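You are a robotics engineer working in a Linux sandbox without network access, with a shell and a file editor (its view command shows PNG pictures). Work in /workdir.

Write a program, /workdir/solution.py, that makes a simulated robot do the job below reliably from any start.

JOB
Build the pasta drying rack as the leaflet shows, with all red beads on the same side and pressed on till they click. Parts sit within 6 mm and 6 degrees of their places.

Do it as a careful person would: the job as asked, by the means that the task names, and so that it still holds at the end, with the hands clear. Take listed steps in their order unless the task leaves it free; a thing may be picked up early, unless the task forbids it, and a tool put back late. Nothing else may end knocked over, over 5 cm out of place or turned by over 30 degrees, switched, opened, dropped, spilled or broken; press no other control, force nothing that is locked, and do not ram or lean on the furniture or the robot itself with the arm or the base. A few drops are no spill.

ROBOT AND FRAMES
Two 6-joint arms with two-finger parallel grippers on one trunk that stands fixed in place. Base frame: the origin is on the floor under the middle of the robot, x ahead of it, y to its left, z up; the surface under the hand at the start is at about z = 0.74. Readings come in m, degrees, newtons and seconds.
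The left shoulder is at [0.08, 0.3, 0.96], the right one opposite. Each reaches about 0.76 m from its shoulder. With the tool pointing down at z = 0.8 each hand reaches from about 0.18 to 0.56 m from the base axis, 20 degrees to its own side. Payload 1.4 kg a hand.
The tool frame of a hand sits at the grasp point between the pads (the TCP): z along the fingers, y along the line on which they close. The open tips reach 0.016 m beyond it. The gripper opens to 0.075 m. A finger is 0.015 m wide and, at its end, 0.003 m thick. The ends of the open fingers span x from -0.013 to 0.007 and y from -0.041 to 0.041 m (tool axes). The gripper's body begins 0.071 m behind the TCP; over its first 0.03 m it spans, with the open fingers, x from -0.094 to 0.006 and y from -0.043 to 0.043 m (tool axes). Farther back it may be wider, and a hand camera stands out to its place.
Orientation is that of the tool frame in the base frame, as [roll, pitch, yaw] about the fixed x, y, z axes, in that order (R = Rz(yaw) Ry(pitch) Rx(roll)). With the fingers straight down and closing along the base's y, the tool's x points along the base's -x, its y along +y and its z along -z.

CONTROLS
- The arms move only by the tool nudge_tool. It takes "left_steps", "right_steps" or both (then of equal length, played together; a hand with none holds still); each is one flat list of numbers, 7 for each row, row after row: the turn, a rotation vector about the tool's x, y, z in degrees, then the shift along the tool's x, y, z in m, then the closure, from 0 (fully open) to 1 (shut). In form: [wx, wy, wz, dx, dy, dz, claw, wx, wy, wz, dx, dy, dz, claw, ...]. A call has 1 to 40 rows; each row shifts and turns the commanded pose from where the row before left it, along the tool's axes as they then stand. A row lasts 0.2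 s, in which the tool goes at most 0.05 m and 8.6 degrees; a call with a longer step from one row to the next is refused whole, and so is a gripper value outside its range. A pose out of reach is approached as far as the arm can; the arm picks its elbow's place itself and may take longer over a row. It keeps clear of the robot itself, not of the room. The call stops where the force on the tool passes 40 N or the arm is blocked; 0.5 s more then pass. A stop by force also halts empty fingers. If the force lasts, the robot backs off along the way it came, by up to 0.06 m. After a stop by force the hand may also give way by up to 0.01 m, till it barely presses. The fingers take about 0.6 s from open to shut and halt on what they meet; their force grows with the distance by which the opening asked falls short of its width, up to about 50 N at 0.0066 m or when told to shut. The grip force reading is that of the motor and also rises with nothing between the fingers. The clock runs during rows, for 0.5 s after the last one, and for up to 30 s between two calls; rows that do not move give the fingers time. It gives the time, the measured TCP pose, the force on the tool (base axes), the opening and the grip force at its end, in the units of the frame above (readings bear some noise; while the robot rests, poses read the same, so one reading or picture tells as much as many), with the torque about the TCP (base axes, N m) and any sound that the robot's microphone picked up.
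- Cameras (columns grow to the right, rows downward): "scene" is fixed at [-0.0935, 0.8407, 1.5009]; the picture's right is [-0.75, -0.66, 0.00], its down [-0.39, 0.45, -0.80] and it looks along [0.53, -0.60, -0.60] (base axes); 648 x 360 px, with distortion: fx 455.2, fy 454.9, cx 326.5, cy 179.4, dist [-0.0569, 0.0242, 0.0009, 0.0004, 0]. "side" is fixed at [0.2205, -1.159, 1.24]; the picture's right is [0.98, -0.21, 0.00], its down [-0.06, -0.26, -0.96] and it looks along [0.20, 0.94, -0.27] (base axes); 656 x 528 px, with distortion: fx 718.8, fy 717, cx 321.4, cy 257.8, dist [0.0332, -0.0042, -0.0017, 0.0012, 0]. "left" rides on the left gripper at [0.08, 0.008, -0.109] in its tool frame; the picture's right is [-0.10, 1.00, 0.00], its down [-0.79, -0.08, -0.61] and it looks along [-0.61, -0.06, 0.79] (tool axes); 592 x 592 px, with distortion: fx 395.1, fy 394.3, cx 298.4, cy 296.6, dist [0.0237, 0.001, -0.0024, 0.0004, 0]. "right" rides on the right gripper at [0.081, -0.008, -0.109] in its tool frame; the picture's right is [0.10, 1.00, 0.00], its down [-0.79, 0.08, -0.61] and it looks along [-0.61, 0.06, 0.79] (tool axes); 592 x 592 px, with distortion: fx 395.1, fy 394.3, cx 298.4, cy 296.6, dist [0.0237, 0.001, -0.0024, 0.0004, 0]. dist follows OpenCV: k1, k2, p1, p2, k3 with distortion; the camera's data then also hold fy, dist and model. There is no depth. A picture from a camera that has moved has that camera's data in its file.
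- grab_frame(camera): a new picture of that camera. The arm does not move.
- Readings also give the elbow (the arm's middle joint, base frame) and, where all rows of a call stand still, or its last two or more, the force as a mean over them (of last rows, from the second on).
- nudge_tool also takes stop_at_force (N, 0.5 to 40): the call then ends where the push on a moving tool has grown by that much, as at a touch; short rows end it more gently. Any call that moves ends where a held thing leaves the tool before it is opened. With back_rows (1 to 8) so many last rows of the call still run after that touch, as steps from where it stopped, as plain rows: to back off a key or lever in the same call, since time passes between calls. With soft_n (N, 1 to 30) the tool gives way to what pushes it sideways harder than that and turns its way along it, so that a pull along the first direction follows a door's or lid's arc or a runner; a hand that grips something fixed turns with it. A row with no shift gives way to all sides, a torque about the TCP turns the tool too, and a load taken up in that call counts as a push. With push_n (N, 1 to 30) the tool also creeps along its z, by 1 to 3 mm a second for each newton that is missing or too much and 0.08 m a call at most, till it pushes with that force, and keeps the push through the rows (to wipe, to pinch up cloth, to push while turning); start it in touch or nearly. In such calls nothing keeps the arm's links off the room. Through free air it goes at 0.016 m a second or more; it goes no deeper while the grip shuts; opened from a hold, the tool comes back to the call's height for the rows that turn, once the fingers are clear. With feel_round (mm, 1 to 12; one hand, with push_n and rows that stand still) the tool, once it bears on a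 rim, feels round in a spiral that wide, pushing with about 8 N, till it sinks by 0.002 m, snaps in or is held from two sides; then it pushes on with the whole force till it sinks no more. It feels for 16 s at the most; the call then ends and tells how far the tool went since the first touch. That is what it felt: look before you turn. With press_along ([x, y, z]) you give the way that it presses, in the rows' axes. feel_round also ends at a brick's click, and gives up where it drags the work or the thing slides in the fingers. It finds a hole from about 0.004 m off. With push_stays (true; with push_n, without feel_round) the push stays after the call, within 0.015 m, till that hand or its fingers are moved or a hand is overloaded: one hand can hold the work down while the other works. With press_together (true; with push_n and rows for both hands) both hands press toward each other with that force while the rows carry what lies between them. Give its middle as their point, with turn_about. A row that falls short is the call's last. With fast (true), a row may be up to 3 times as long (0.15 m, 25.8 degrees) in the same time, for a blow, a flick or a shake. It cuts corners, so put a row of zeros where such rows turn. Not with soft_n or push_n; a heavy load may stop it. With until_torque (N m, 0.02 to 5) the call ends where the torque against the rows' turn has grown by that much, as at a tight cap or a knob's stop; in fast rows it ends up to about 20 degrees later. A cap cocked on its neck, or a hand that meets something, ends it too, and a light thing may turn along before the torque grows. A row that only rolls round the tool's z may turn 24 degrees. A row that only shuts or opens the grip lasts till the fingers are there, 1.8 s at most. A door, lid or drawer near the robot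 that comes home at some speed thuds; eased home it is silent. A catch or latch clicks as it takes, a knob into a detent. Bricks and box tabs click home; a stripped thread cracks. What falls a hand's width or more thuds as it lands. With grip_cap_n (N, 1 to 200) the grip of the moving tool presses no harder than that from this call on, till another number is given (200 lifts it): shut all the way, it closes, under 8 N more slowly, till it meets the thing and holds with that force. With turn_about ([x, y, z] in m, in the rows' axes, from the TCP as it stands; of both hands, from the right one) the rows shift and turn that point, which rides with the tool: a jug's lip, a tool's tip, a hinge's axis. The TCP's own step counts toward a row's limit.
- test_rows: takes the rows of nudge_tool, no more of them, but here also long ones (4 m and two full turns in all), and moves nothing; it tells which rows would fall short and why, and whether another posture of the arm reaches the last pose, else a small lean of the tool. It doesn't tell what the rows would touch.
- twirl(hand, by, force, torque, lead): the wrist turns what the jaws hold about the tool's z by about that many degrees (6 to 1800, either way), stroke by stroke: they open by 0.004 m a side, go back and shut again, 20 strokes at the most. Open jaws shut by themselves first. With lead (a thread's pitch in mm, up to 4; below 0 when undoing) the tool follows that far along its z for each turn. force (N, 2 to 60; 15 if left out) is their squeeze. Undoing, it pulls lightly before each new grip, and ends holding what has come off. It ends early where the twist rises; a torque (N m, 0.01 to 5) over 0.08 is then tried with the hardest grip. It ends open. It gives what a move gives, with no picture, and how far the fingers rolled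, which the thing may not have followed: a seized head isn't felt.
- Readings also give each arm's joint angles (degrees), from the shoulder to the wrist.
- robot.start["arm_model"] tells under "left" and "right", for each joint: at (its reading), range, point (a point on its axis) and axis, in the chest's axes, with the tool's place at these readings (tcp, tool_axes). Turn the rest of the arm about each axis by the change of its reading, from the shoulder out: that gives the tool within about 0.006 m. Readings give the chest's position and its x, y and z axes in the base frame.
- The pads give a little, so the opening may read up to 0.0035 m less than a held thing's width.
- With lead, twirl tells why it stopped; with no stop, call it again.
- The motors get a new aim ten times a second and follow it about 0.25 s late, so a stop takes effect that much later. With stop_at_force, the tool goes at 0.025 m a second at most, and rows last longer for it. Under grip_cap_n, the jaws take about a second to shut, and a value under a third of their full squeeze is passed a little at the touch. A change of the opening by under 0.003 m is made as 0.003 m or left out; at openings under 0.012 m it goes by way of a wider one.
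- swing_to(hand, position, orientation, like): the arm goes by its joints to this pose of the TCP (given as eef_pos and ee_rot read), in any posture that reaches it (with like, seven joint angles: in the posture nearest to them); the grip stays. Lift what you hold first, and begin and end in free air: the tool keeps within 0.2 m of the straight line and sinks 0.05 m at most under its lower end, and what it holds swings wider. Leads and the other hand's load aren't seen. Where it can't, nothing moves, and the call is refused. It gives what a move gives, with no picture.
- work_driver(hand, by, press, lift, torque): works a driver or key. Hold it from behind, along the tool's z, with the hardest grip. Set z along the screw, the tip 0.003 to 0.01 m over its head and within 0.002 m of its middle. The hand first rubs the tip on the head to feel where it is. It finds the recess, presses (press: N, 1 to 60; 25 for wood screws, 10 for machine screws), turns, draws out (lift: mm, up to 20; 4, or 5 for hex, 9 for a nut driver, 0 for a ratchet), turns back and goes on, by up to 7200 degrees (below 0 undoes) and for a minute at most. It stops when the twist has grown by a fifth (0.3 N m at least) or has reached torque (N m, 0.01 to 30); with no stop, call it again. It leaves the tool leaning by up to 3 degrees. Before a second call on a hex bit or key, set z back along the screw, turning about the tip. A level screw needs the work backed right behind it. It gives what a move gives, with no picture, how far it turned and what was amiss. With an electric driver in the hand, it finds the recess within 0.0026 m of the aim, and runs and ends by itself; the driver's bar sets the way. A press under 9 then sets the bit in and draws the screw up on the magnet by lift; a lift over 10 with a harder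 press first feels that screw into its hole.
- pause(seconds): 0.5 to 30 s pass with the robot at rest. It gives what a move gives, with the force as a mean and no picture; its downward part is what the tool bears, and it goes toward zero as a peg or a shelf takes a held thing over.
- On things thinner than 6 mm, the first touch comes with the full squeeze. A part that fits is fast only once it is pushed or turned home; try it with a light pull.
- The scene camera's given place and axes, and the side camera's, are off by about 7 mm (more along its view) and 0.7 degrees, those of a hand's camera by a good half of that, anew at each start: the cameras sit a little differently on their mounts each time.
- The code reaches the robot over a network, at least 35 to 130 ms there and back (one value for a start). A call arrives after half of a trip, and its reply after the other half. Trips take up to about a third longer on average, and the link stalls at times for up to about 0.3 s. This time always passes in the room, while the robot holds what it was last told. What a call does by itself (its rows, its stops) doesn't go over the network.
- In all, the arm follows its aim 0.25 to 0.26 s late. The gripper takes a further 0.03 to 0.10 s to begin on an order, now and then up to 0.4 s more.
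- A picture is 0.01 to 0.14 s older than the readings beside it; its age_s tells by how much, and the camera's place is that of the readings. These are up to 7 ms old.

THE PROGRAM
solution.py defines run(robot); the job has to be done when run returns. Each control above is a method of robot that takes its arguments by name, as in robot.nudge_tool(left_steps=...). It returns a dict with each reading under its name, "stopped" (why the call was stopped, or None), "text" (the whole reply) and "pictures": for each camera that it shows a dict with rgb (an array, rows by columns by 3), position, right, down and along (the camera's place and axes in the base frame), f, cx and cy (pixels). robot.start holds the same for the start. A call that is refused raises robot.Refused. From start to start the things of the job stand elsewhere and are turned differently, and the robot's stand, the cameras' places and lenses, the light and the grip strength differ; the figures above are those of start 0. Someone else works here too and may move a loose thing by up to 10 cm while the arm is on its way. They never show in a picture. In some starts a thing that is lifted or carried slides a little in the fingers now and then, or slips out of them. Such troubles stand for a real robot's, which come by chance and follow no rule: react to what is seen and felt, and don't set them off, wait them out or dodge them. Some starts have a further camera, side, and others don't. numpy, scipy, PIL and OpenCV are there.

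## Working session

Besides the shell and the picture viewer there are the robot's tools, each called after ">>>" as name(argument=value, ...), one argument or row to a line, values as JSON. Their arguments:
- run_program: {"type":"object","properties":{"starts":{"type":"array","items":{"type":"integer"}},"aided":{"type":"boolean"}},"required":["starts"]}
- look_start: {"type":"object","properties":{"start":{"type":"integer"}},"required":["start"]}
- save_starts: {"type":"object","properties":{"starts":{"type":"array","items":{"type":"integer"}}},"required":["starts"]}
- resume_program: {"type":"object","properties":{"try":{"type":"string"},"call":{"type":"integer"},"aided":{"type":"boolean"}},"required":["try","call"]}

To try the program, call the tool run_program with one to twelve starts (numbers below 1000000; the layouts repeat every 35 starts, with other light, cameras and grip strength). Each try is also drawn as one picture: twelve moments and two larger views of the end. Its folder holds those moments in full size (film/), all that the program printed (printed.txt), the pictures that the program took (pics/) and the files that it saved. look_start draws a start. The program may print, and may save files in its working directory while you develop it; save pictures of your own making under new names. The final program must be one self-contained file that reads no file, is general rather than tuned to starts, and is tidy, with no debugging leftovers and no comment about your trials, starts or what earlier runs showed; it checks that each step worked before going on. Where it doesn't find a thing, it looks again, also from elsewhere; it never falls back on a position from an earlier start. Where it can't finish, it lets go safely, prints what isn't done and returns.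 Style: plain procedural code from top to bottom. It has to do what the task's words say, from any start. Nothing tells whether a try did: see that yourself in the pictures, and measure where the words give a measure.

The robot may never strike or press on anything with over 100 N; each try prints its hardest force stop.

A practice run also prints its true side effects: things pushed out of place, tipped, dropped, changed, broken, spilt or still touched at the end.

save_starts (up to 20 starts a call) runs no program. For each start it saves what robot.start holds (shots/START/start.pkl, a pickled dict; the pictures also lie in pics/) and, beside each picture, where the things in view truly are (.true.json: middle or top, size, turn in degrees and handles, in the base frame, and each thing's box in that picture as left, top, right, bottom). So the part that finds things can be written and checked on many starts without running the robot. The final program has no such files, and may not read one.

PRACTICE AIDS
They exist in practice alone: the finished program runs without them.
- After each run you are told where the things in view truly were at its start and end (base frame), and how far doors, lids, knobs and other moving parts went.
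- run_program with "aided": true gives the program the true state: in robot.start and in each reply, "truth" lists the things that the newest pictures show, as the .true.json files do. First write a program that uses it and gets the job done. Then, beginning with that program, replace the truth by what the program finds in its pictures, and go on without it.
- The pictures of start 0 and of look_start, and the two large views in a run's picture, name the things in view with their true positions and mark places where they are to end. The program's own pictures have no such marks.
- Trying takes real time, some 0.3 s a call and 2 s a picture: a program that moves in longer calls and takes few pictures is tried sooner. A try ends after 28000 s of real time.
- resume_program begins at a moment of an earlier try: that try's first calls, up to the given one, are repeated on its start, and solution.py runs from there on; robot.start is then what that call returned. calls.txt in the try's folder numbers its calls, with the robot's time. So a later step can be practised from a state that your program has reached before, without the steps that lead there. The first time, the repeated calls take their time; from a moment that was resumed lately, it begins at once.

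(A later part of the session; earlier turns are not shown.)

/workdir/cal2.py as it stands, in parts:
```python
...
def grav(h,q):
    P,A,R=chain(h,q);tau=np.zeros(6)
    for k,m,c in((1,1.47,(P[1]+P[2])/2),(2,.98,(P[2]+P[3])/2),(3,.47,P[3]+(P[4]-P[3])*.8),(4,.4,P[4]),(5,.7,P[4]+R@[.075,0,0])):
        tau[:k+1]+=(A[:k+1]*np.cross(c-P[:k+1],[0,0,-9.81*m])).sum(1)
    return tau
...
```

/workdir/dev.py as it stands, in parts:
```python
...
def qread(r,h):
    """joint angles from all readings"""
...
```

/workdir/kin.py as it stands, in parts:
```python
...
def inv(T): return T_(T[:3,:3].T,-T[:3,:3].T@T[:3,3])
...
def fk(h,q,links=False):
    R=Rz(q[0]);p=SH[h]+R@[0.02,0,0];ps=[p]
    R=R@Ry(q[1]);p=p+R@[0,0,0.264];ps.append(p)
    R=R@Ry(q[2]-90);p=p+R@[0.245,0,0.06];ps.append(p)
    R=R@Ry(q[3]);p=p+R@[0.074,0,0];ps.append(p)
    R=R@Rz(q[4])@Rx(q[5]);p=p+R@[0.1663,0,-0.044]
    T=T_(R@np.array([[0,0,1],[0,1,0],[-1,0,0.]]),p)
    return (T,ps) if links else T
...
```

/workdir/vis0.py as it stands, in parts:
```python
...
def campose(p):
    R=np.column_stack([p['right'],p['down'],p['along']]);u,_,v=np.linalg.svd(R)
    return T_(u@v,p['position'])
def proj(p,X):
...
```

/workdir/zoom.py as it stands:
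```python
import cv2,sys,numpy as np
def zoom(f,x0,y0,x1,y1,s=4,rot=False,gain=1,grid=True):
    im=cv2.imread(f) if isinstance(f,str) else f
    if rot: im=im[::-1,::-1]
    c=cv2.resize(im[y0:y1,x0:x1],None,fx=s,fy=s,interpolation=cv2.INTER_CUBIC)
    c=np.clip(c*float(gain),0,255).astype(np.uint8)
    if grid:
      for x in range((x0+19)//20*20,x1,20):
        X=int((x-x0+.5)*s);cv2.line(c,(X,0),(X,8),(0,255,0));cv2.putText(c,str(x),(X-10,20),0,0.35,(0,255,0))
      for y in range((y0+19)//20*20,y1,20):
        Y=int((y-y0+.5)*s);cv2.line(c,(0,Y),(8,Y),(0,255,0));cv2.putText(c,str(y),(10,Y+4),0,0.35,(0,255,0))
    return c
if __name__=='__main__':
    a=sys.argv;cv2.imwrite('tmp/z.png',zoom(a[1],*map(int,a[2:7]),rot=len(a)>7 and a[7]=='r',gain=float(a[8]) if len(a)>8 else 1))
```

View /workdir/tmp/m.png

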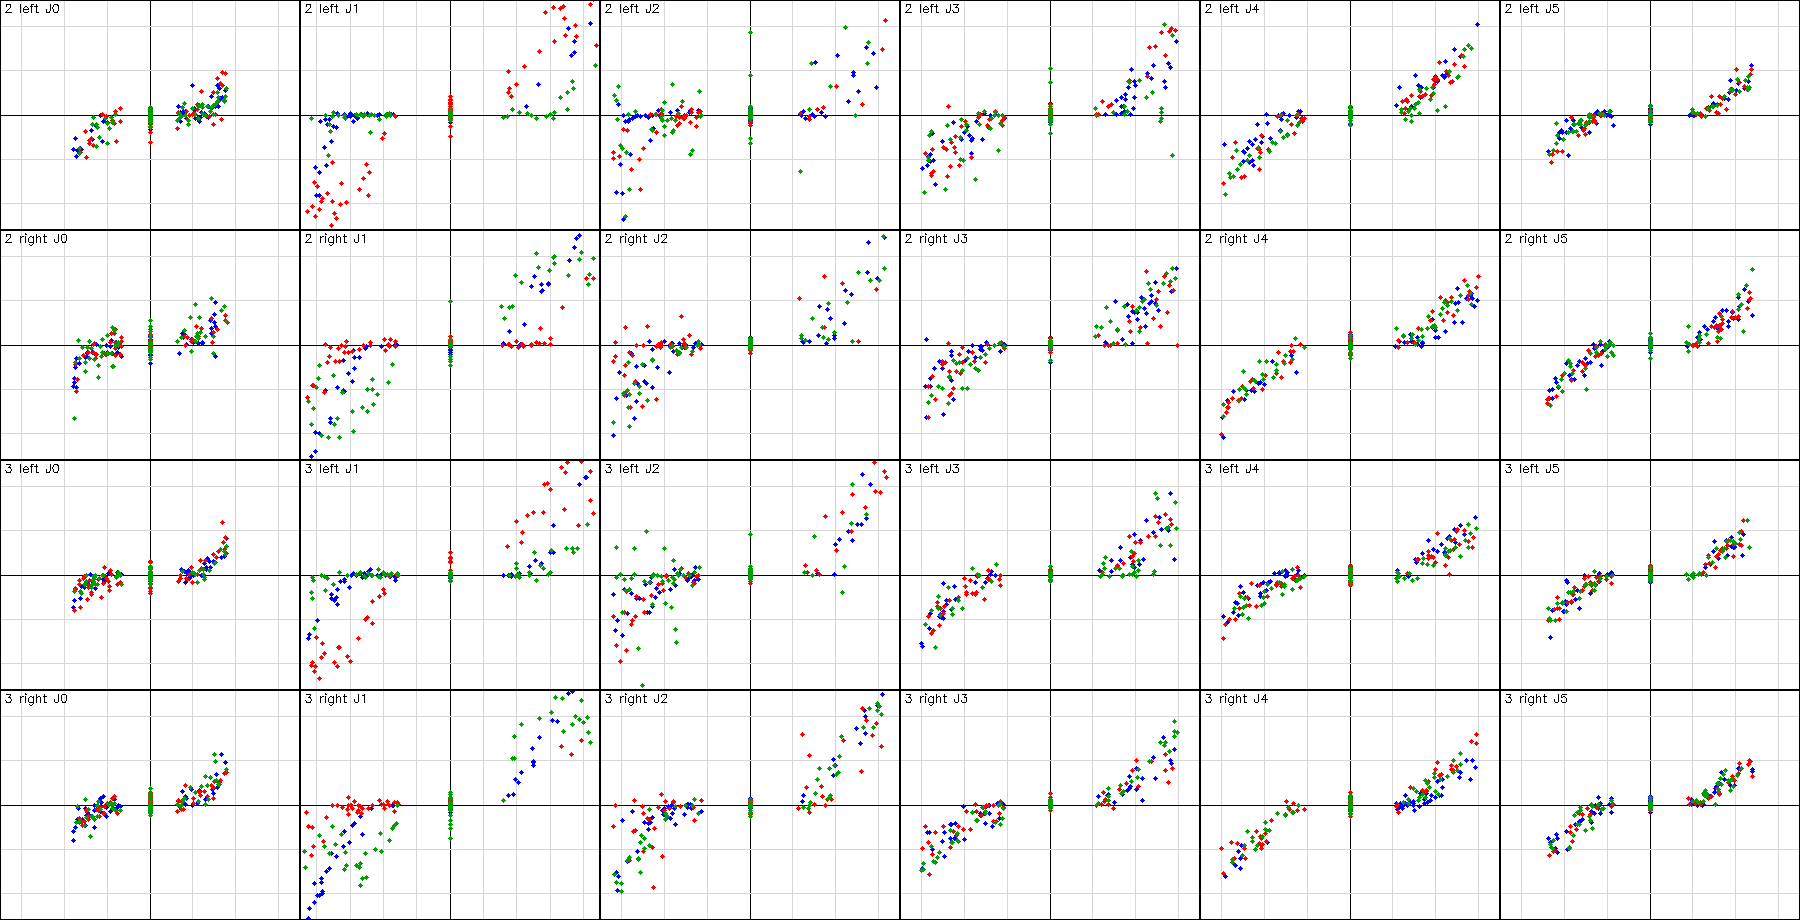

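```bash
cd /workdir; cat > t.py <<'EOF'
from zoom import zoom
import cv2,numpy as np
d='runs/005_start1/'
a=[zoom(d+'v07.png',20,270,320,420,3,True,1.5),zoom(d+'v13.png',70,260,370,410,3,True),zoom(d+'v14.png',140,290,440,440,3,True),zoom(d+'v12.png',150,280,450,430,3,True)]
b=[zoom(d+'v08.png',130,400,330,550,3,True),zoom(d+'v11.png',210,250,410,400,3,True),zoom(d+'v17.png',110,360,310,510,3,True)]
cv2.imwrite('tmp/m.png',np.vstack([np.hstack(a[:2]),np.hstack(a[2:]),np.hstack(b)]))
EOF
python t.py
```

```text
(no output)
```

View /workdir/tmp/m.png

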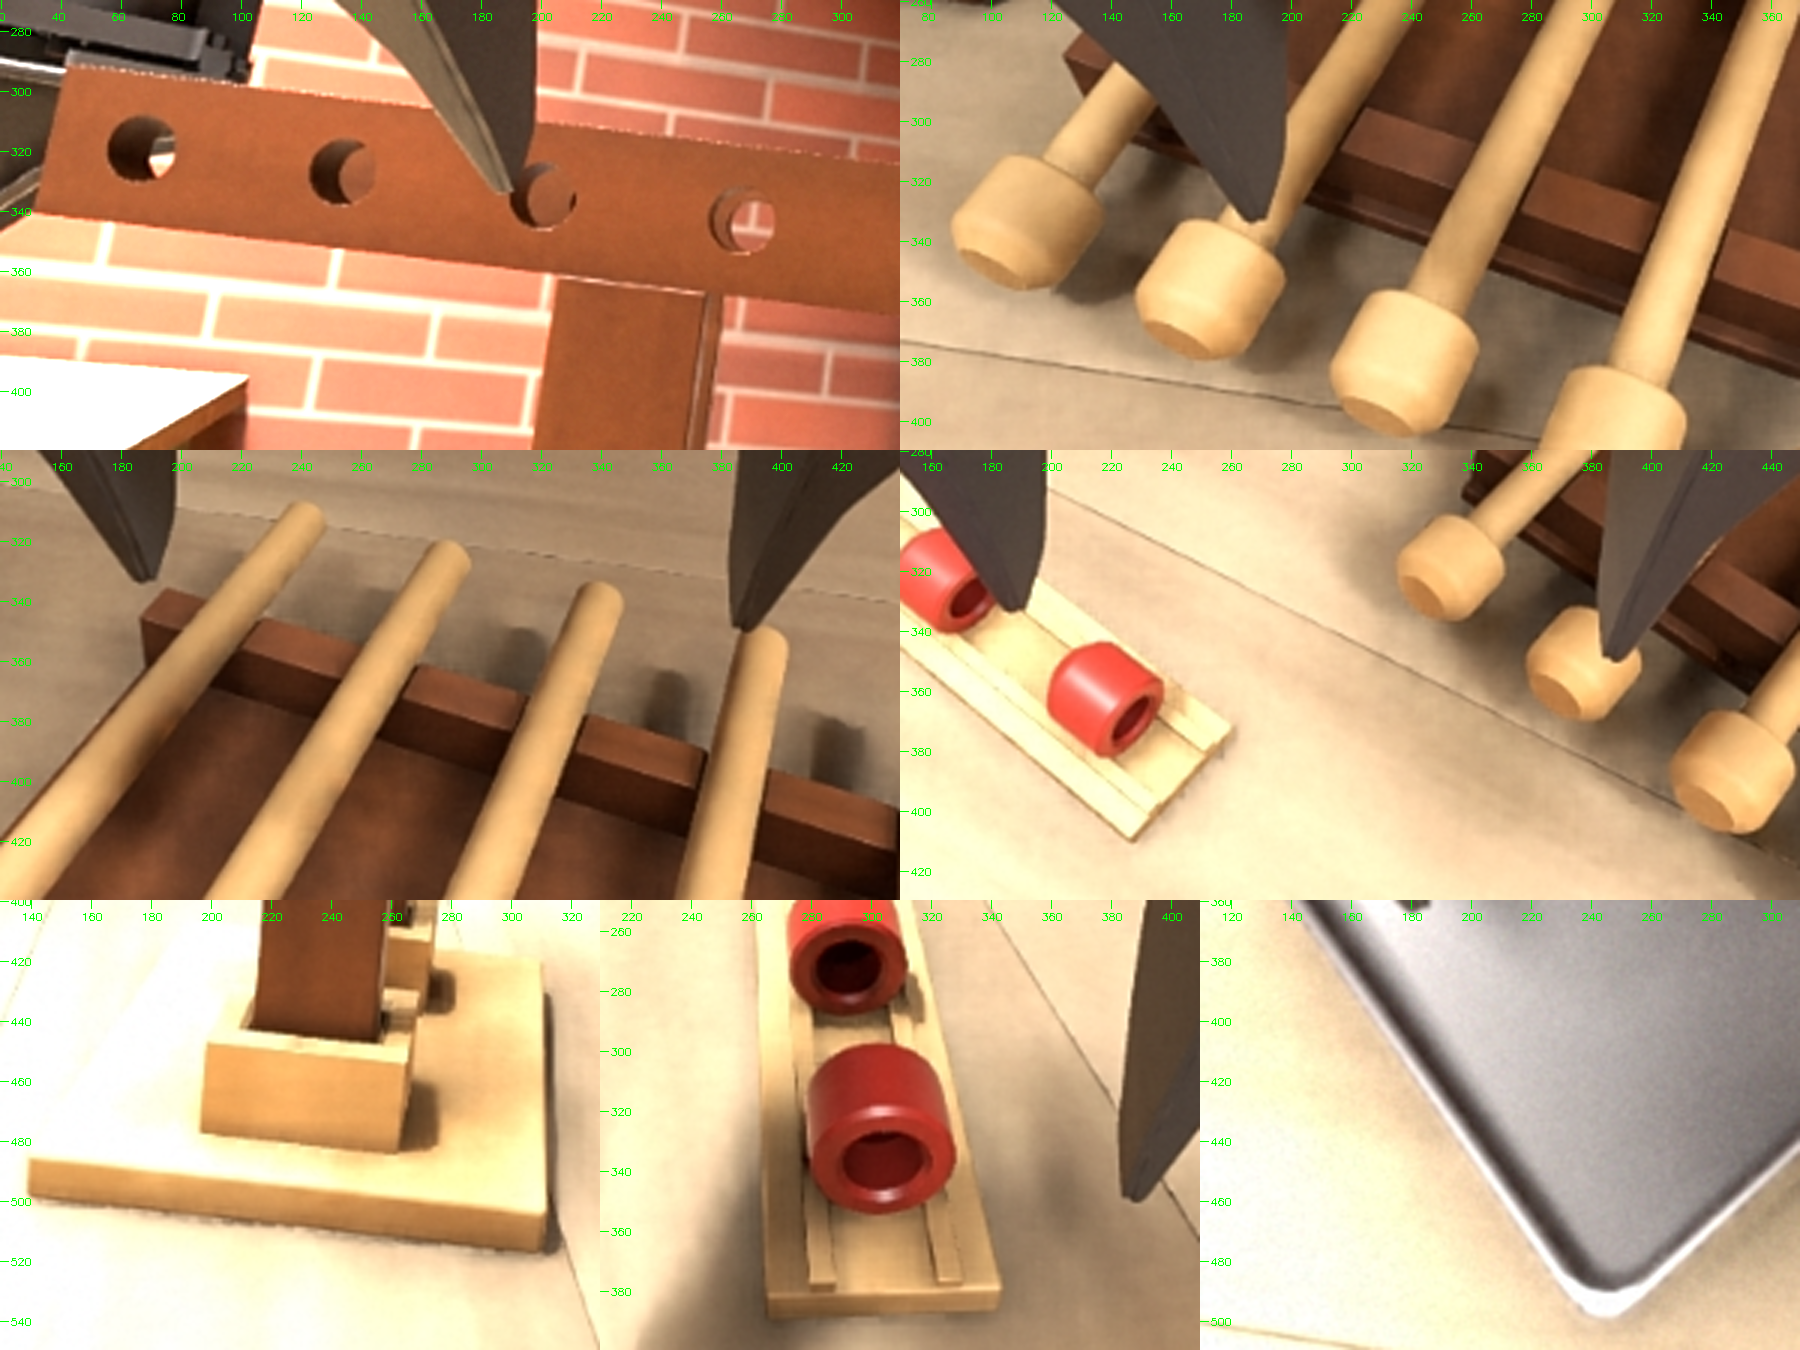

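```bash
cd /workdir; cat > t.py <<'EOF'
from cal2 import *
for s in (3,20,22):
    W,D=pickle.load(open(f'tmp/cal{s}.pkl','rb'))
    for h in SH:
        X=[];Y=[]
        for d in D:
            if d['h']!=h: continue
            X.append(d['cmd']-d['q']);Y.append(jac(h,d['q']).T@np.r_[d['F'],d['M']])
        X=np.array(X);Y=np.array(Y);k=[np.polyfit(np.radians(X[:,j]),Y[:,j],1) for j in range(6)]
        print(s,h[0],'k',np.array(k)[:,0].round(1),'b',np.array(k)[:,1],'res deg',np.array([np.std(X[:,j]-np.degrees((Y[:,j]-k[j][1])/k[j][0])) for j in range(6)]))
EOF
python t.py; grep -h -i -E "short|stop|reach" runs/00[2-9]*/printed.txt | cut -c1-250 | head -5
```

```text
3 l k [-22.3   6.6 -59.3  15.3  -0.3  -5. ] b [ 0.04  0.18 -0.26  0.17  0.01 -0.02] res deg [ 0.96  5.7   0.63  3.33 24.41  1.47]
3 r k [ -1.7  10.5 -62.7  26.   -4.1  -2.9] b [ 0.04  0.37  0.26  0.12 -0.07 -0.02] res deg [21.1   2.55  0.44  1.63  2.76  2.84]
20 l k [-19.3  13.2 -65.1  24.1  -1.6  -3.9] b [-0.08  0.26  0.14  0.46 -0.04 -0.02] res deg [1.14 2.35 0.62 1.95 4.92 2.09]
20 r k [-39.8   6.3 -51.1  19.1  -0.8  -3.1] b [ 0.12  0.27  0.04  0.32  0.   -0.01] res deg [ 0.61  6.22  0.93  2.63 11.91  2.53]
22 l k [-28.4   5.9 -46.9  13.1  -0.7  -2.4] b [-0.04  0.15 -0.2   0.11 -0.02  0.  ] res deg [ 0.64  5.9   0.99  3.48 11.35  2.96]
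22 r k [-21.7   5.  -55.2  21.6  -2.2  -2.1] b [ 0.03  0.19  0.02  0.15 -0.01 -0.05] res deg [1.42 6.15 0.87 2.29 4.62 3.74]
dict_keys(['stopped', 'text', 'time', 'left_eef_pos', 'left_ee_rot', 'left_ft_force', 'left_ft_torque', 'left_width', 'left_grasp_force', 'left_joint angles', 'left_elbow', 'right_eef_pos', 'right_ee_rot', 'right_ft_force', 'right_ft_torque', 'right_
dict_keys(['stopped', 'text', 'time', 'left_eef_pos', 'left_ee_rot', 'left_ft_force', 'left_ft_torque', 'left_width', 'left_grasp_force', 'left_joint angles', 'left_elbow', 'right_eef_pos', 'right_ee_rot', 'right_ft_force', 'right_ft_torque', 'right_
0.8171217441558838 ['stopped', 'text', 'taken', 'truth', 'pictures'] taken
0.5501415729522705 ['stopped', 'text', 'taken', 'truth', 'pictures'] taken
0.5123581886291504 ['stopped', 'text', 'taken', 'truth', 'pictures'] taken
```

```bash
mkdir -p /workdir/src; cd /workdir/src; cat > a_geometry.py <<'EOF'
"""Builds the pasta drying rack: foot, uprights, tray, rods, beads.

A Kalman filter holds the poses of all things together with the errors of the arms and cameras.
It is fed by fitting the edges of the things' shapes to pictures. Lengths are in m, joint angles in
degrees, poses are 4 x 4 matrices, and twists are (shift, turn in rad).
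"""
import itertools
import math

import cv2
import numpy as np
from scipy.spatial import ConvexHull
from scipy.spatial.transform import Rotation

MM = 0.001
DEG = math.pi / 180
TABLE = 0.74
HANDS = ('left', 'right')
OTHER = {'left': 'right', 'right': 'left'}

state = {}      # robot, last reply, covariance, random numbers
arms = {}       # per hand: readings, command, estimated errors
frames = {}     # per thing and camera: parent, pose in the parent, place in the covariance, shape


class Failed(Exception):
    """A step did not work."""


# ---------------------------------------------------------------- geometry

def shift(x, y, z):
    return np.array([[1, 0, 0, x], [0, 1, 0, y], [0, 0, 1, z], [0, 0, 0, 1.0]])


def rot_x(angle):
    c, s = math.cos(angle * DEG), math.sin(angle * DEG)
    return np.array([[1, 0, 0, 0], [0, c, -s, 0], [0, s, c, 0], [0, 0, 0, 1]])


def rot_y(angle):
    c, s = math.cos(angle * DEG), math.sin(angle * DEG)
    return np.array([[c, 0, s, 0], [0, 1, 0, 0], [-s, 0, c, 0], [0, 0, 0, 1]])


def rot_z(angle):
    c, s = math.cos(angle * DEG), math.sin(angle * DEG)
    return np.array([[c, -s, 0, 0], [s, c, 0, 0], [0, 0, 1, 0], [0, 0, 0, 1]])


def pose(rotation, position):
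    out = np.eye(4)
    out[:3, :3], out[:3, 3] = rotation, position
    return out


def inverse(T):
    return pose(T[:3, :3].T, -T[:3, :3].T @ T[:3, 3])


def apply(T, points):
    return np.asarray(points) @ T[:3, :3].T + T[:3, 3]


def length(v):
    return np.linalg.norm(v, axis=-1)


def unit(v):
    return np.asarray(v) / (length(v)[..., None] + 1e-12)


def from_twist(twist):
    return pose(cv2.Rodrigues(np.array(twist[3:], float))[0], twist[:3])


def twist_of(T):
    return np.r_[T[:3, 3], Rotation.from_matrix(T[:3, :3]).as_rotvec()]


def adjoint(T):
    """Turns a twist in the frame T into one in the frame that T is given in."""
    x, y, z = T[:3, 3]
    out = np.zeros((6, 6))
    out[:3, :3] = out[3:, 3:] = T[:3, :3]
    out[:3, 3:] = np.array([[0, -z, y], [z, 0, -x], [-y, x, 0]]) @ T[:3, :3]
    return out


def spread(mm, degrees):
    """Six tolerances or deviations, from one or three in mm and one or three in degrees."""
    return np.r_[np.ones(3) * mm * MM, np.ones(3) * degrees * DEG]


def heading(T):
    return math.atan2(T[1, 0], T[0, 0]) / DEG


def on_table(x, y, yaw, height=0.0):
    return shift(x, y, TABLE + height) @ rot_z(yaw)


DOWN = rot_y(180)


EOF
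cat > b_arms.py <<'EOF'
# ---------------------------------------------------------------- the arms' kinematics

SHOULDER = {'left': shift(0.06, 0.3, 0.96), 'right': shift(0.06, -0.3, 0.96)}
FLANGE = shift(0.1663, 0, -0.044) @ rot_y(90)
LIMITS = np.array([[-148, -88, 2, -88, -88, -118], [148, 118, 175, 88, 88, 118]])
MASSES = ((1, 1.47, (0, 0, 0.132)), (2, 0.98, (0.122, 0, 0.03)), (3, 0.87, (0.066, 0, 0)), (5, 0.7, (0.075, 0, 0)))
STIFFNESS = np.array([80, 80, 80, 10, 10, 10]) * DEG        # N m per degree
BACKLASH = np.array([0.17, 0, 0, 0, 0.07, 0.07])


def links(hand, q):
    """Frames of the joints (base, shoulder, elbow, wrist pitch, wrist yaw, roll) and of the tool."""
    out = [SHOULDER[hand] @ rot_z(q[0])]
    out.append(out[-1] @ shift(0.02, 0, 0) @ rot_y(q[1]))
    out.append(out[-1] @ shift(0, 0, 0.264) @ rot_y(q[2] - 90))
    out.append(out[-1] @ shift(0.245, 0, 0.06) @ rot_y(q[3]))
    out.append(out[-1] @ shift(0.074, 0, 0) @ rot_z(q[4]))
    out.append(out[-1] @ rot_x(q[5]))
    out.append(out[-1] @ FLANGE)
    return np.array(out)


def tool_at(hand, q):
    return links(hand, q)[6]


def screws(chain):
    """The twist of each joint, as columns."""
    axes = chain[np.arange(6), :3, [2, 1, 1, 1, 2, 0]]
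    return np.vstack([np.cross(chain[:6, :3, 3], axes).T, axes.T])


def joints_for(hand, T):
    """Joint angles for a tool pose, and how far they are from any limit (degrees, or mm of reach)."""
    last = inverse(SHOULDER[hand]) @ T @ inverse(FLANGE)
    base = math.atan2(last[1, 3], last[0, 3]) / DEG
    last = rot_z(-base) @ last
    yaw = math.asin(np.clip(last[1, 0], -1, 1)) / DEG
    pitch = math.atan2(-last[2, 0], last[0, 0])
    roll = math.atan2(-last[1, 2], last[1, 1]) / DEG
    x, z = last[0, 3] - 0.02 - 0.074 * math.cos(pitch), last[2, 3] + 0.074 * math.sin(pitch)
    upper, fore = 0.264, math.hypot(0.245, 0.06)
    bend = math.acos(np.clip((x * x + z * z - upper ** 2 - fore ** 2) / (2 * upper * fore), -1, 1))
    shoulder = (math.atan2(x, z) - math.atan2(fore * math.sin(bend), upper + fore * math.cos(bend))) / DEG
    elbow = (bend + math.atan2(0.06, 0.245)) / DEG
    q = np.array([base, shoulder, elbow, (pitch / DEG - shoulder - elbow + 270) % 360 - 180, yaw, roll])
    return q, min((q - LIMITS[0]).min(), (LIMITS[1] - q).min(), (upper + fore - math.hypot(x, z)) / MM)


def read_pose(reply, hand):
    return pose(Rotation.from_euler('xyz', reply[hand + '_ee_rot'], degrees=True).as_matrix(), reply[hand + '_eef_pos'])


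def read_joints(reply, hand):
    """Joint angles, made finer than they are read by also using the tool's and the elbow's places."""
    a, side = reply[hand + '_joint angles'], 1 if hand == 'right' else -1
    q = np.array([side * a[0], a[1], a[3], a[4], side * (90 - a[5]), side * a[6]])
    chain = links(hand, q)
    twists, scale = screws(chain), spread(0.1, 0.04)
    tool = adjoint(inverse(chain[6])) @ twists / scale[:, None]
    elbow = (adjoint(shift(*-chain[2, :3, 3])) @ twists)[:3] * [1, 1, 0, 0, 0, 0] / scale[0]
    misses = np.r_[twist_of(inverse(chain[6]) @ read_pose(reply, hand)) / scale,
                   (reply[hand + '_elbow'] - chain[2, :3, 3]) / scale[0], np.zeros(6)]
    return q + np.linalg.lstsq(np.vstack([tool, elbow, np.eye(6) / scale[3]]), misses, rcond=None)[0] / DEG


def torques(hand, q):
    """Joint torques from the arm's own weight, and from the load on the tool."""
    chain = links(hand, q)
    twists, own = screws(chain), np.zeros(6)
    for joint, mass, middle in MASSES:
        x, y, _ = apply(chain[joint], middle)
        own[:joint + 1] += twists[:, :joint + 1].T @ [0, 0, -1, -y, x, 0] * mass * 9.81
    point, force = arms[hand]['load']
    return own, twists.T @ np.r_[force, np.cross(apply(chain[6], point), force)]


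def error_terms(hand, q):
    """How the joints' true angles depend on the arm's errors: offsets, passing errors, flex."""
    torque = sum(torques(hand, q))
    return np.c_[np.eye(6), np.eye(6), torque * [1, 1, 1, 0, 0, 0], torque * [0, 0, 0, 1, 1, 1]]


def joint_errors(hand, q):
    return error_terms(hand, q) @ arms[hand]['errors'] + arms[hand]['slack']


def true_joints(hand):
    return arms[hand]['q'] + joint_errors(hand, arms[hand]['q'])


EOF
cat > c_belief.py <<'EOF'
# ---------------------------------------------------------------- the belief about arms, cameras and things

PASSING = np.array([0.1, 0.06, 0.06, 0.08, 0.08, 0.08])      # deviation of the joints' passing errors


def grow_belief(deviations):
    """Makes room for more unknowns and tells where they are."""
    count = len(state['cov'])
    place = slice(count, count + len(deviations))
    state['cov'] = np.pad(state['cov'], (0, len(deviations)))
    state['cov'][place, place] = np.diag(np.square(deviations))
    return place


def put(name, parent, T, deviations, shape=None):
    """Sets a frame's pose in its parent (a frame, a hand or None) and forgets what was known of it."""
    if name not in frames:
        frames[name] = {'place': grow_belief(deviations), 'shape': shape}
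    frames[name].update(parent=parent, pose=T, lost=False)
    state['cov'][frames[name]['place']] = state['cov'][:, frames[name]['place']] = 0
    loosen(name, deviations)


def loosen(name, deviations, about=np.eye(4)):
    """Allows for a frame having moved by so much, in the axes of a frame given in its own."""
    place, moves = frames[name]['place'], adjoint(about) * deviations
    state['cov'][place, place] += moves @ moves.T


def linearised(name):
    """The pose of a frame or hand in the base frame, and its twist as a function of the unknowns."""
    if name is None or name in HANDS:
        J = np.zeros((6, len(state['cov'])))
        if name is None:
            return np.eye(4), J
        chain = links(name, true_joints(name))
        J[:, arms[name]['place']] = screws(chain) @ error_terms(name, arms[name]['q']) * DEG
        return chain[6], J
    T, J = linearised(frames[name]['parent'])
    T = T @ frames[name]['pose']
    J[:, frames[name]['place']] += adjoint(T)
    return T, J


def where(name):
    if name is None:
        return np.eye(4)
    if name in HANDS:
        return tool_at(name, true_joints(name))
    return where(frames[name]['parent']) @ frames[name]['pose']


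def relative(name, other):
    """The pose of a frame in another, and its twist in its own axes as a function of the unknowns."""
    (T, J), (U, K) = linearised(name), linearised(other)
    return inverse(U) @ T, adjoint(inverse(T)) @ (J - K)


def doubt(name, other, point=np.eye(4)):
    """Deviations of a frame fixed on one thing, relative to another thing."""
    H = adjoint(inverse(point)) @ relative(name, other)[1]
    return np.sqrt(np.diag(H @ state['cov'] @ H.T))


def attach(name, parent):
    """Lets a frame ride on another parent from now on."""
    T, H = relative(name, parent)
    change = np.eye(len(state['cov']))
    change[frames[name]['place']] = H
    state['cov'] = change @ state['cov'] @ change.T
    frames[name].update(parent=parent, pose=T)


def correct(step):
    for arm in arms.values():
        arm['errors'] = arm['errors'] + step[arm['place']]
    for frame in frames.values():
        frame['pose'] = frame['pose'] @ from_twist(step[frame['place']])


def insist(name, other, T, deviations, point=np.eye(4)):
    """Takes in that a frame fixed on a thing lies at T in another thing, within so much."""
    now, H = relative(name, other)
    miss = -twist_of(inverse(T) @ now @ point)
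    H = adjoint(inverse(point)) @ H
    turn = (inverse(T) @ now @ point)[:3, :3]
    H = np.vstack([turn @ H[:3], turn @ H[3:]])
    gain = state['cov'] @ H.T @ np.linalg.inv(H @ state['cov'] @ H.T + np.diag(np.square(deviations)))
    correct(gain @ miss)
    state['cov'] = state['cov'] - gain @ H @ state['cov']


def carrier(name):
    """The hand that a frame rides on, or None."""
    while name is not None and name not in HANDS:
        name = frames[name]['parent']
    return name


def things():
    return [name for name, frame in frames.items() if frame['shape'] and not frame['lost']]


def take_readings(reply):
    """Brings the arms' state up to date: joints that moved have new passing errors."""
    state['reply'] = reply
    for hand, arm in arms.items():
        q = read_joints(reply, hand)
        moved, pull = q - arm['q'], joints_for(hand, arm['command'])[0] - q
        arm['slack'] = np.where(abs(moved) > 0.6, -BACKLASH * np.clip(pull / 0.15, -1, 1),
                                np.clip(arm['slack'] - moved, -BACKLASH, BACKLASH))
        arm['q'], arm['width'] = q, reply[hand + '_width']
        keep = np.exp(-np.maximum(abs(moved) - 0.04, 0) / [0.5, 3, 3, 3, 1.5, 1.5] - 0.01)
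        passing = np.arange(6, 12) + arm['place'].start
        arm['errors'][6:12] *= keep
        state['cov'][passing] *= keep[:, None]
        state['cov'][:, passing] *= keep
        state['cov'][passing, passing] += (1 - keep ** 2) * PASSING ** 2


def begin(robot):
    start = robot.start
    arms.clear()
    frames.clear()
    state.update(robot=robot, reply=start, cov=np.zeros((0, 0)), random=np.random.default_rng(0), lenses={})
    for hand in HANDS:
        arms[hand] = {'q': read_joints(start, hand), 'command': read_pose(start, hand), 'closure': 0.0,
                      'width': start[hand + '_width'], 'slack': np.zeros(6), 'load': (np.zeros(3), np.zeros(3)),
                      'errors': np.r_[np.zeros(12), 0.08, 0.35],
                      'place': grow_belief(np.r_[0.8, 1.5, 1.5, 2, 2, 2, PASSING, 0.04, 0.2])}
    for camera, picture in start['pictures'].items():
        u, _, v = np.linalg.svd(np.column_stack([picture['right'], picture['down'], picture['along']]))
        T = pose(u @ v, picture['position'])
        state['lenses'][camera] = {key: picture[key] for key in ('f', 'cx', 'cy')}
        state['lenses'][camera].update(fy=picture.get('fy', picture['f']), dist=picture.get('dist', np.zeros(5)),
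                                       size=picture['rgb'].shape[1::-1])
        if camera in HANDS:
            put(camera + ' camera', camera, inverse(read_pose(start, camera)) @ T, spread(3, 0.4))
        else:
            put(camera + ' camera', None, T, spread([7, 7, 12], 0.7))


EOF
cat > g_motion.py <<'EOF'
# ---------------------------------------------------------------- moving against the joints' friction

KICK = np.array([2.4, 2.0, 1.7, 1.35, 1.5, 1.45])           # pulse that just moves a joint, in lags
KICK_GAIN = np.array([0.25, 0.55, 0.42, 0.35, 0.33, 0.36])  # step for each degree of pulse beyond that
KICK_NOISE = np.array([0.12, 0.3, 0.15, 0.1, 0.07, 0.05])
LARGEST_KICK = 0.7


def friction(hand, q):
    """The command that leaves the joints free of strain at q, and by how much they trail a moving one."""
    own, load = torques(hand, q)
    lag = np.array([0.33, 0.33, 0.3, 0.75, 0.8, 0.7]) + np.array([0.108] * 3 + [0.2] * 3) * abs(own + load)
    return q - load / STIFFNESS - [0, 0.12, 0.12, 0, 0, 0], lag


def send(commands, fast=False):
    """Plays lists of commanded joint angles, one list for each hand that is to move."""
    for first in range(0, max(map(len, commands.values())), 40):
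        steps = {}
        for hand, path in commands.items():
            arm, rows = arms[hand], []
            for q in path[first:first + 40]:
                step = twist_of(inverse(arm['command']) @ tool_at(hand, q))
                step /= max(1, max(length(step[:3]) / 0.049, length(step[3:]) / 0.148) / (3 if fast else 1))
                turn, move = (step[3:] / DEG).round(2), step[:3].round(4)
                arm['command'] = arm['command'] @ from_twist(np.r_[move, turn * DEG])
                rows += turn.tolist() + move.tolist() + [float(arm['closure'])]
            steps[hand + '_steps'] = rows
        take_readings(state['robot'].nudge_tool(fast=fast, **steps))
        state.setdefault('heard', []).append(state['reply']['text'])
        if state['reply']['stopped']:
            reason = state['reply']['stopped']
            for hand in commands:
                reset_command(hand)
            raise Failed('the arm was stopped: ' + reason)


def reset_command(hand):
    """Sets the commanded pose to the present one."""
    reply = state['reply']
    arms[hand]['command'] = read_pose(reply, hand)
    try:
        take_readings(state['robot'].swing_to(hand=hand, position=list(reply[hand + '_eef_pos']),
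                                              orientation=list(reply[hand + '_ee_rot'])))
    except state['robot'].Refused:
        pass


def glide(hand, path):
    """Follows a list of true joint angles, with each command ahead by the joint's lag."""
    commands, last, lead = [], arms[hand]['q'], np.zeros(6)
    for q in path:
        q = q - joint_errors(hand, q - joint_errors(hand, q))
        lead = np.clip(lead + (q - last) / 0.1, -1, 1)
        rest, lag = friction(hand, q)
        commands.append(rest + lead * lag)
        last = q
    send({hand: commands + commands[-1:] * 2})


def in_steps(hand, corners, metres=0.035, degrees=5.0):
    """Joint angles along straight lines between the corners, in steps that begin and end gently."""
    path = []
    for a, b in zip(corners, corners[1:]):
        reach = abs(b - a) @ [0.5, 0.45, 0.35, 0.2, 0.15, 0.05] * DEG
        count = int(max(reach / metres, length(b - a) / degrees)) + 2
        even = np.arange(1, count + 1) / count
        path += [a + (b - a) * share for share in even - np.sin(2 * np.pi * even) / 20]
    return path


def straight(hand, start, goal, metres):
    """Joint angles along a straight line of the tool, and their least room to the limits."""
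    step = twist_of(inverse(start) @ goal)
    count = int(max(length(step[:3]), length(step[3:]) * 0.25) / metres) + 1
    found = [joints_for(hand, start @ from_twist(step * (i + 1) / count)) for i in range(count)]
    return [q for q, _ in found], min(room for _, room in found)


def slide(hand, goal, metres=0.01):
    """Moves the tool on a straight line, by so much in each row."""
    path, room = straight(hand, where(hand), goal, metres)
    if room < 0.5:
        raise Failed('a place is out of reach')
    glide(hand, path)


def best_joint_steps(effect, miss):
    """The joint steps that leave the least miss, allowing for how unsure each joint's step is."""
    noise, best = length(effect.T), (np.inf, None)
    for used in itertools.product((False, True), repeat=6):
        used, steps = np.array(used), np.zeros(6)
        if used.any():
            part = effect[:, used]
            steps[used] = np.linalg.solve(part.T @ part + np.diag((0.2 * noise[used]) ** 2), part.T @ miss)
            unsure = np.hypot(KICK_NOISE, np.minimum(0.3 * abs(steps), 0.15)) * noise * used
            cost = np.sum((effect @ steps - miss) ** 2) + np.sum(unsure ** 2)
            if cost < best[0]:
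                best = cost, steps
    return best[1]


def kick(hand, steps):
    """Moves joints by small steps: a short pulse for the finest, a held command for the others."""
    arm = arms[hand]
    before = arm['q']
    rest, lag = friction(hand, before)
    pulsed = (steps != 0) & (abs(steps) < LARGEST_KICK)
    extra = arm.setdefault('extra', np.zeros((2, 6)))
    way = (steps > 0).astype(int), np.arange(6)
    held = np.where(pulsed, rest, rest + steps + np.sign(steps) * lag)
    peak = np.where(pulsed, rest + np.sign(steps) * (KICK * lag + extra[way]) + steps / KICK_GAIN, held)
    send({hand: [held, peak, held]}, fast=True)
    short = (abs(steps) - (arm['q'] - before) * np.sign(steps)) * pulsed
    extra[way] = np.clip(extra[way] + 0.35 * short / KICK_GAIN, -0.5 * lag, 0.8 * lag)


def settle(hand, goal, tolerance, point=np.eye(4), tries=12):
    """Brings a frame fixed on the tool to a goal, within a tolerance in that frame's axes."""
    for left in range(tries, -1, -1):
        chain = links(hand, true_joints(hand))
        back = inverse(chain[6] @ point)
        miss = twist_of(back @ goal) / tolerance
        if abs(miss).max() < 1 or not left:
            return abs(miss).max() < 1
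        kick(hand, best_joint_steps(adjoint(back) @ screws(chain) * DEG / tolerance[:, None], miss))


def set_fingers(hand, width):
    """Opens or shuts the fingers to a width, with the arm at rest."""
    arms[hand]['closure'] = float(np.clip(1 - width / 0.075, 0, 1))
    send({hand: [friction(hand, arms[hand]['q'])[0]] * 5})


EOF
cat > ../build.sh <<'EOF'
#!/bin/bash
cd /workdir; cat src/[a-z]_*.py | sed -e :a -e '/^\n*$/{$d;N;ba' -e '}' > core.py
EOF
chmod +x ../build.sh; cd ..; ./build.sh; cat > t.py <<'EOF'
from core import *
import kin,pickle,dev
rng=np.random.default_rng(0)
for i in range(3):
    q=rng.uniform([-45,-20,35,-30,-65,-105],[45,65,140,80,65,105]);print(abs(tool_at('left',q)-kin.fk('left',q)).max(),joints_for('left',tool_at('left',q))[0]-q)
S=pickle.load(open('shots/3/start.pkl','rb'));print(read_joints(S,'left'),dev.qread(S,'left'))
class R: start=S
begin(R);print(torques('left',q)[0]);from cal2 import grav;print(grav('left',q));print(DOWN.round(2));print(frames['left camera']['pose'])
# survey poses
def view(h,eye,target,roll=0):
    z=unit(np.array(target)-eye);side=unit(np.cross([0,0,1],[target[0]-eye[0]+.05,target[1]-eye[1],0]));y=unit(side-z*(side@z))
    return pose(np.column_stack([np.cross(y,z),y,z]),eye)@rot_z(roll)@rot_y(20)@shift(-.08,0,.109)
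for h,eye,t,roll in [('left',(.30,.44,1.2),(.52,.5,.74),0),('left',(.28,.3,1.2),(.55,.28,.8),0),('left',(.33,.14,1.2),(.58,.03,.74),0),('left',(.28,.15,1.2),(.37,.1,.74),0),('left',(.4,.3,1.2),(.6,.0,.8),20),
  ('right',(.30,-.38,1.2),(.5,-.34,.74),0),('right',(.32,-.15,1.2),(.58,-.02,.74),0),('right',(.28,-.15,1.2),(.37,-.07,.74),0),('right',(.4,-.1,1.2),(.58,.22,.8),-20),('right',(.25,-.2,1.17),(.7,0,.8),0)]:
    T=view(h,np.array(eye),t,roll);q,m=joints_for(h,T);print(h,q.round(),round(m),T[:3,3])
EOF
python t.py
```

```text
2.220446049250313e-16 [ 0.  0. -0.  0.  0.  0.]
1.1102230246251565e-16 [ 0. -0.  0. -0.  0.  0.]
5.551115123125783e-16 [ 0. -0.  0. -0.  0.  0.]
[  0.4246   8.0386 118.8559  52.8774  -0.9697   0.7213] [  0.4246   8.0386 118.8559  52.8774  -0.9697   0.7213]
[0.     3.9307 6.4387 1.413  0.0409 0.    ]
[ 0.    3.94  6.44  1.41  0.04 -0.  ]
[[-1.  0.  0.  0.]
 [ 0.  1.  0.  0.]
 [-0.  0. -1.  0.]
 [ 0.  0.  0.  1.]]
[[-0.1  -0.79 -0.61  0.08]
 [ 1.   -0.08 -0.06  0.01]
 [-0.   -0.61  0.79 -0.11]
 [ 0.    0.    0.    1.  ]]
left [ 25.  43.  14. 116.  -0.  12.] -28 [0.39 0.46 1.1 ]
left [-1. 18. 50. 98. -1.  2.] -10 [0.38 0.29 1.11]
left [-28.  45.  14. 111.  -0.  -7.] -37 [0.42 0.1  1.11]
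left [-29.  47.  14. 126.  -3.  -9.] -38 [0.34 0.12 1.08]
left [-15.  39.  14. 107. -11.  53.] -19 [0.45 0.2  1.13]
right [-10.  32.  33. 111.   2. -19.] -23 [ 0.39 -0.36  1.1 ]
right [ 28.  43.  14. 111.   1.   4.] -27 [ 0.41 -0.11  1.11]
right [ 33.  47.  14. 125.   3.   2.] -37 [ 0.34 -0.11  1.08]
right [ 40.  45.  14.  97.   3. -33.] -60 [0.45 0.   1.13]
right [26.  1. 73. 73. -1.  3.] 15 [ 0.37 -0.15  1.12]
```

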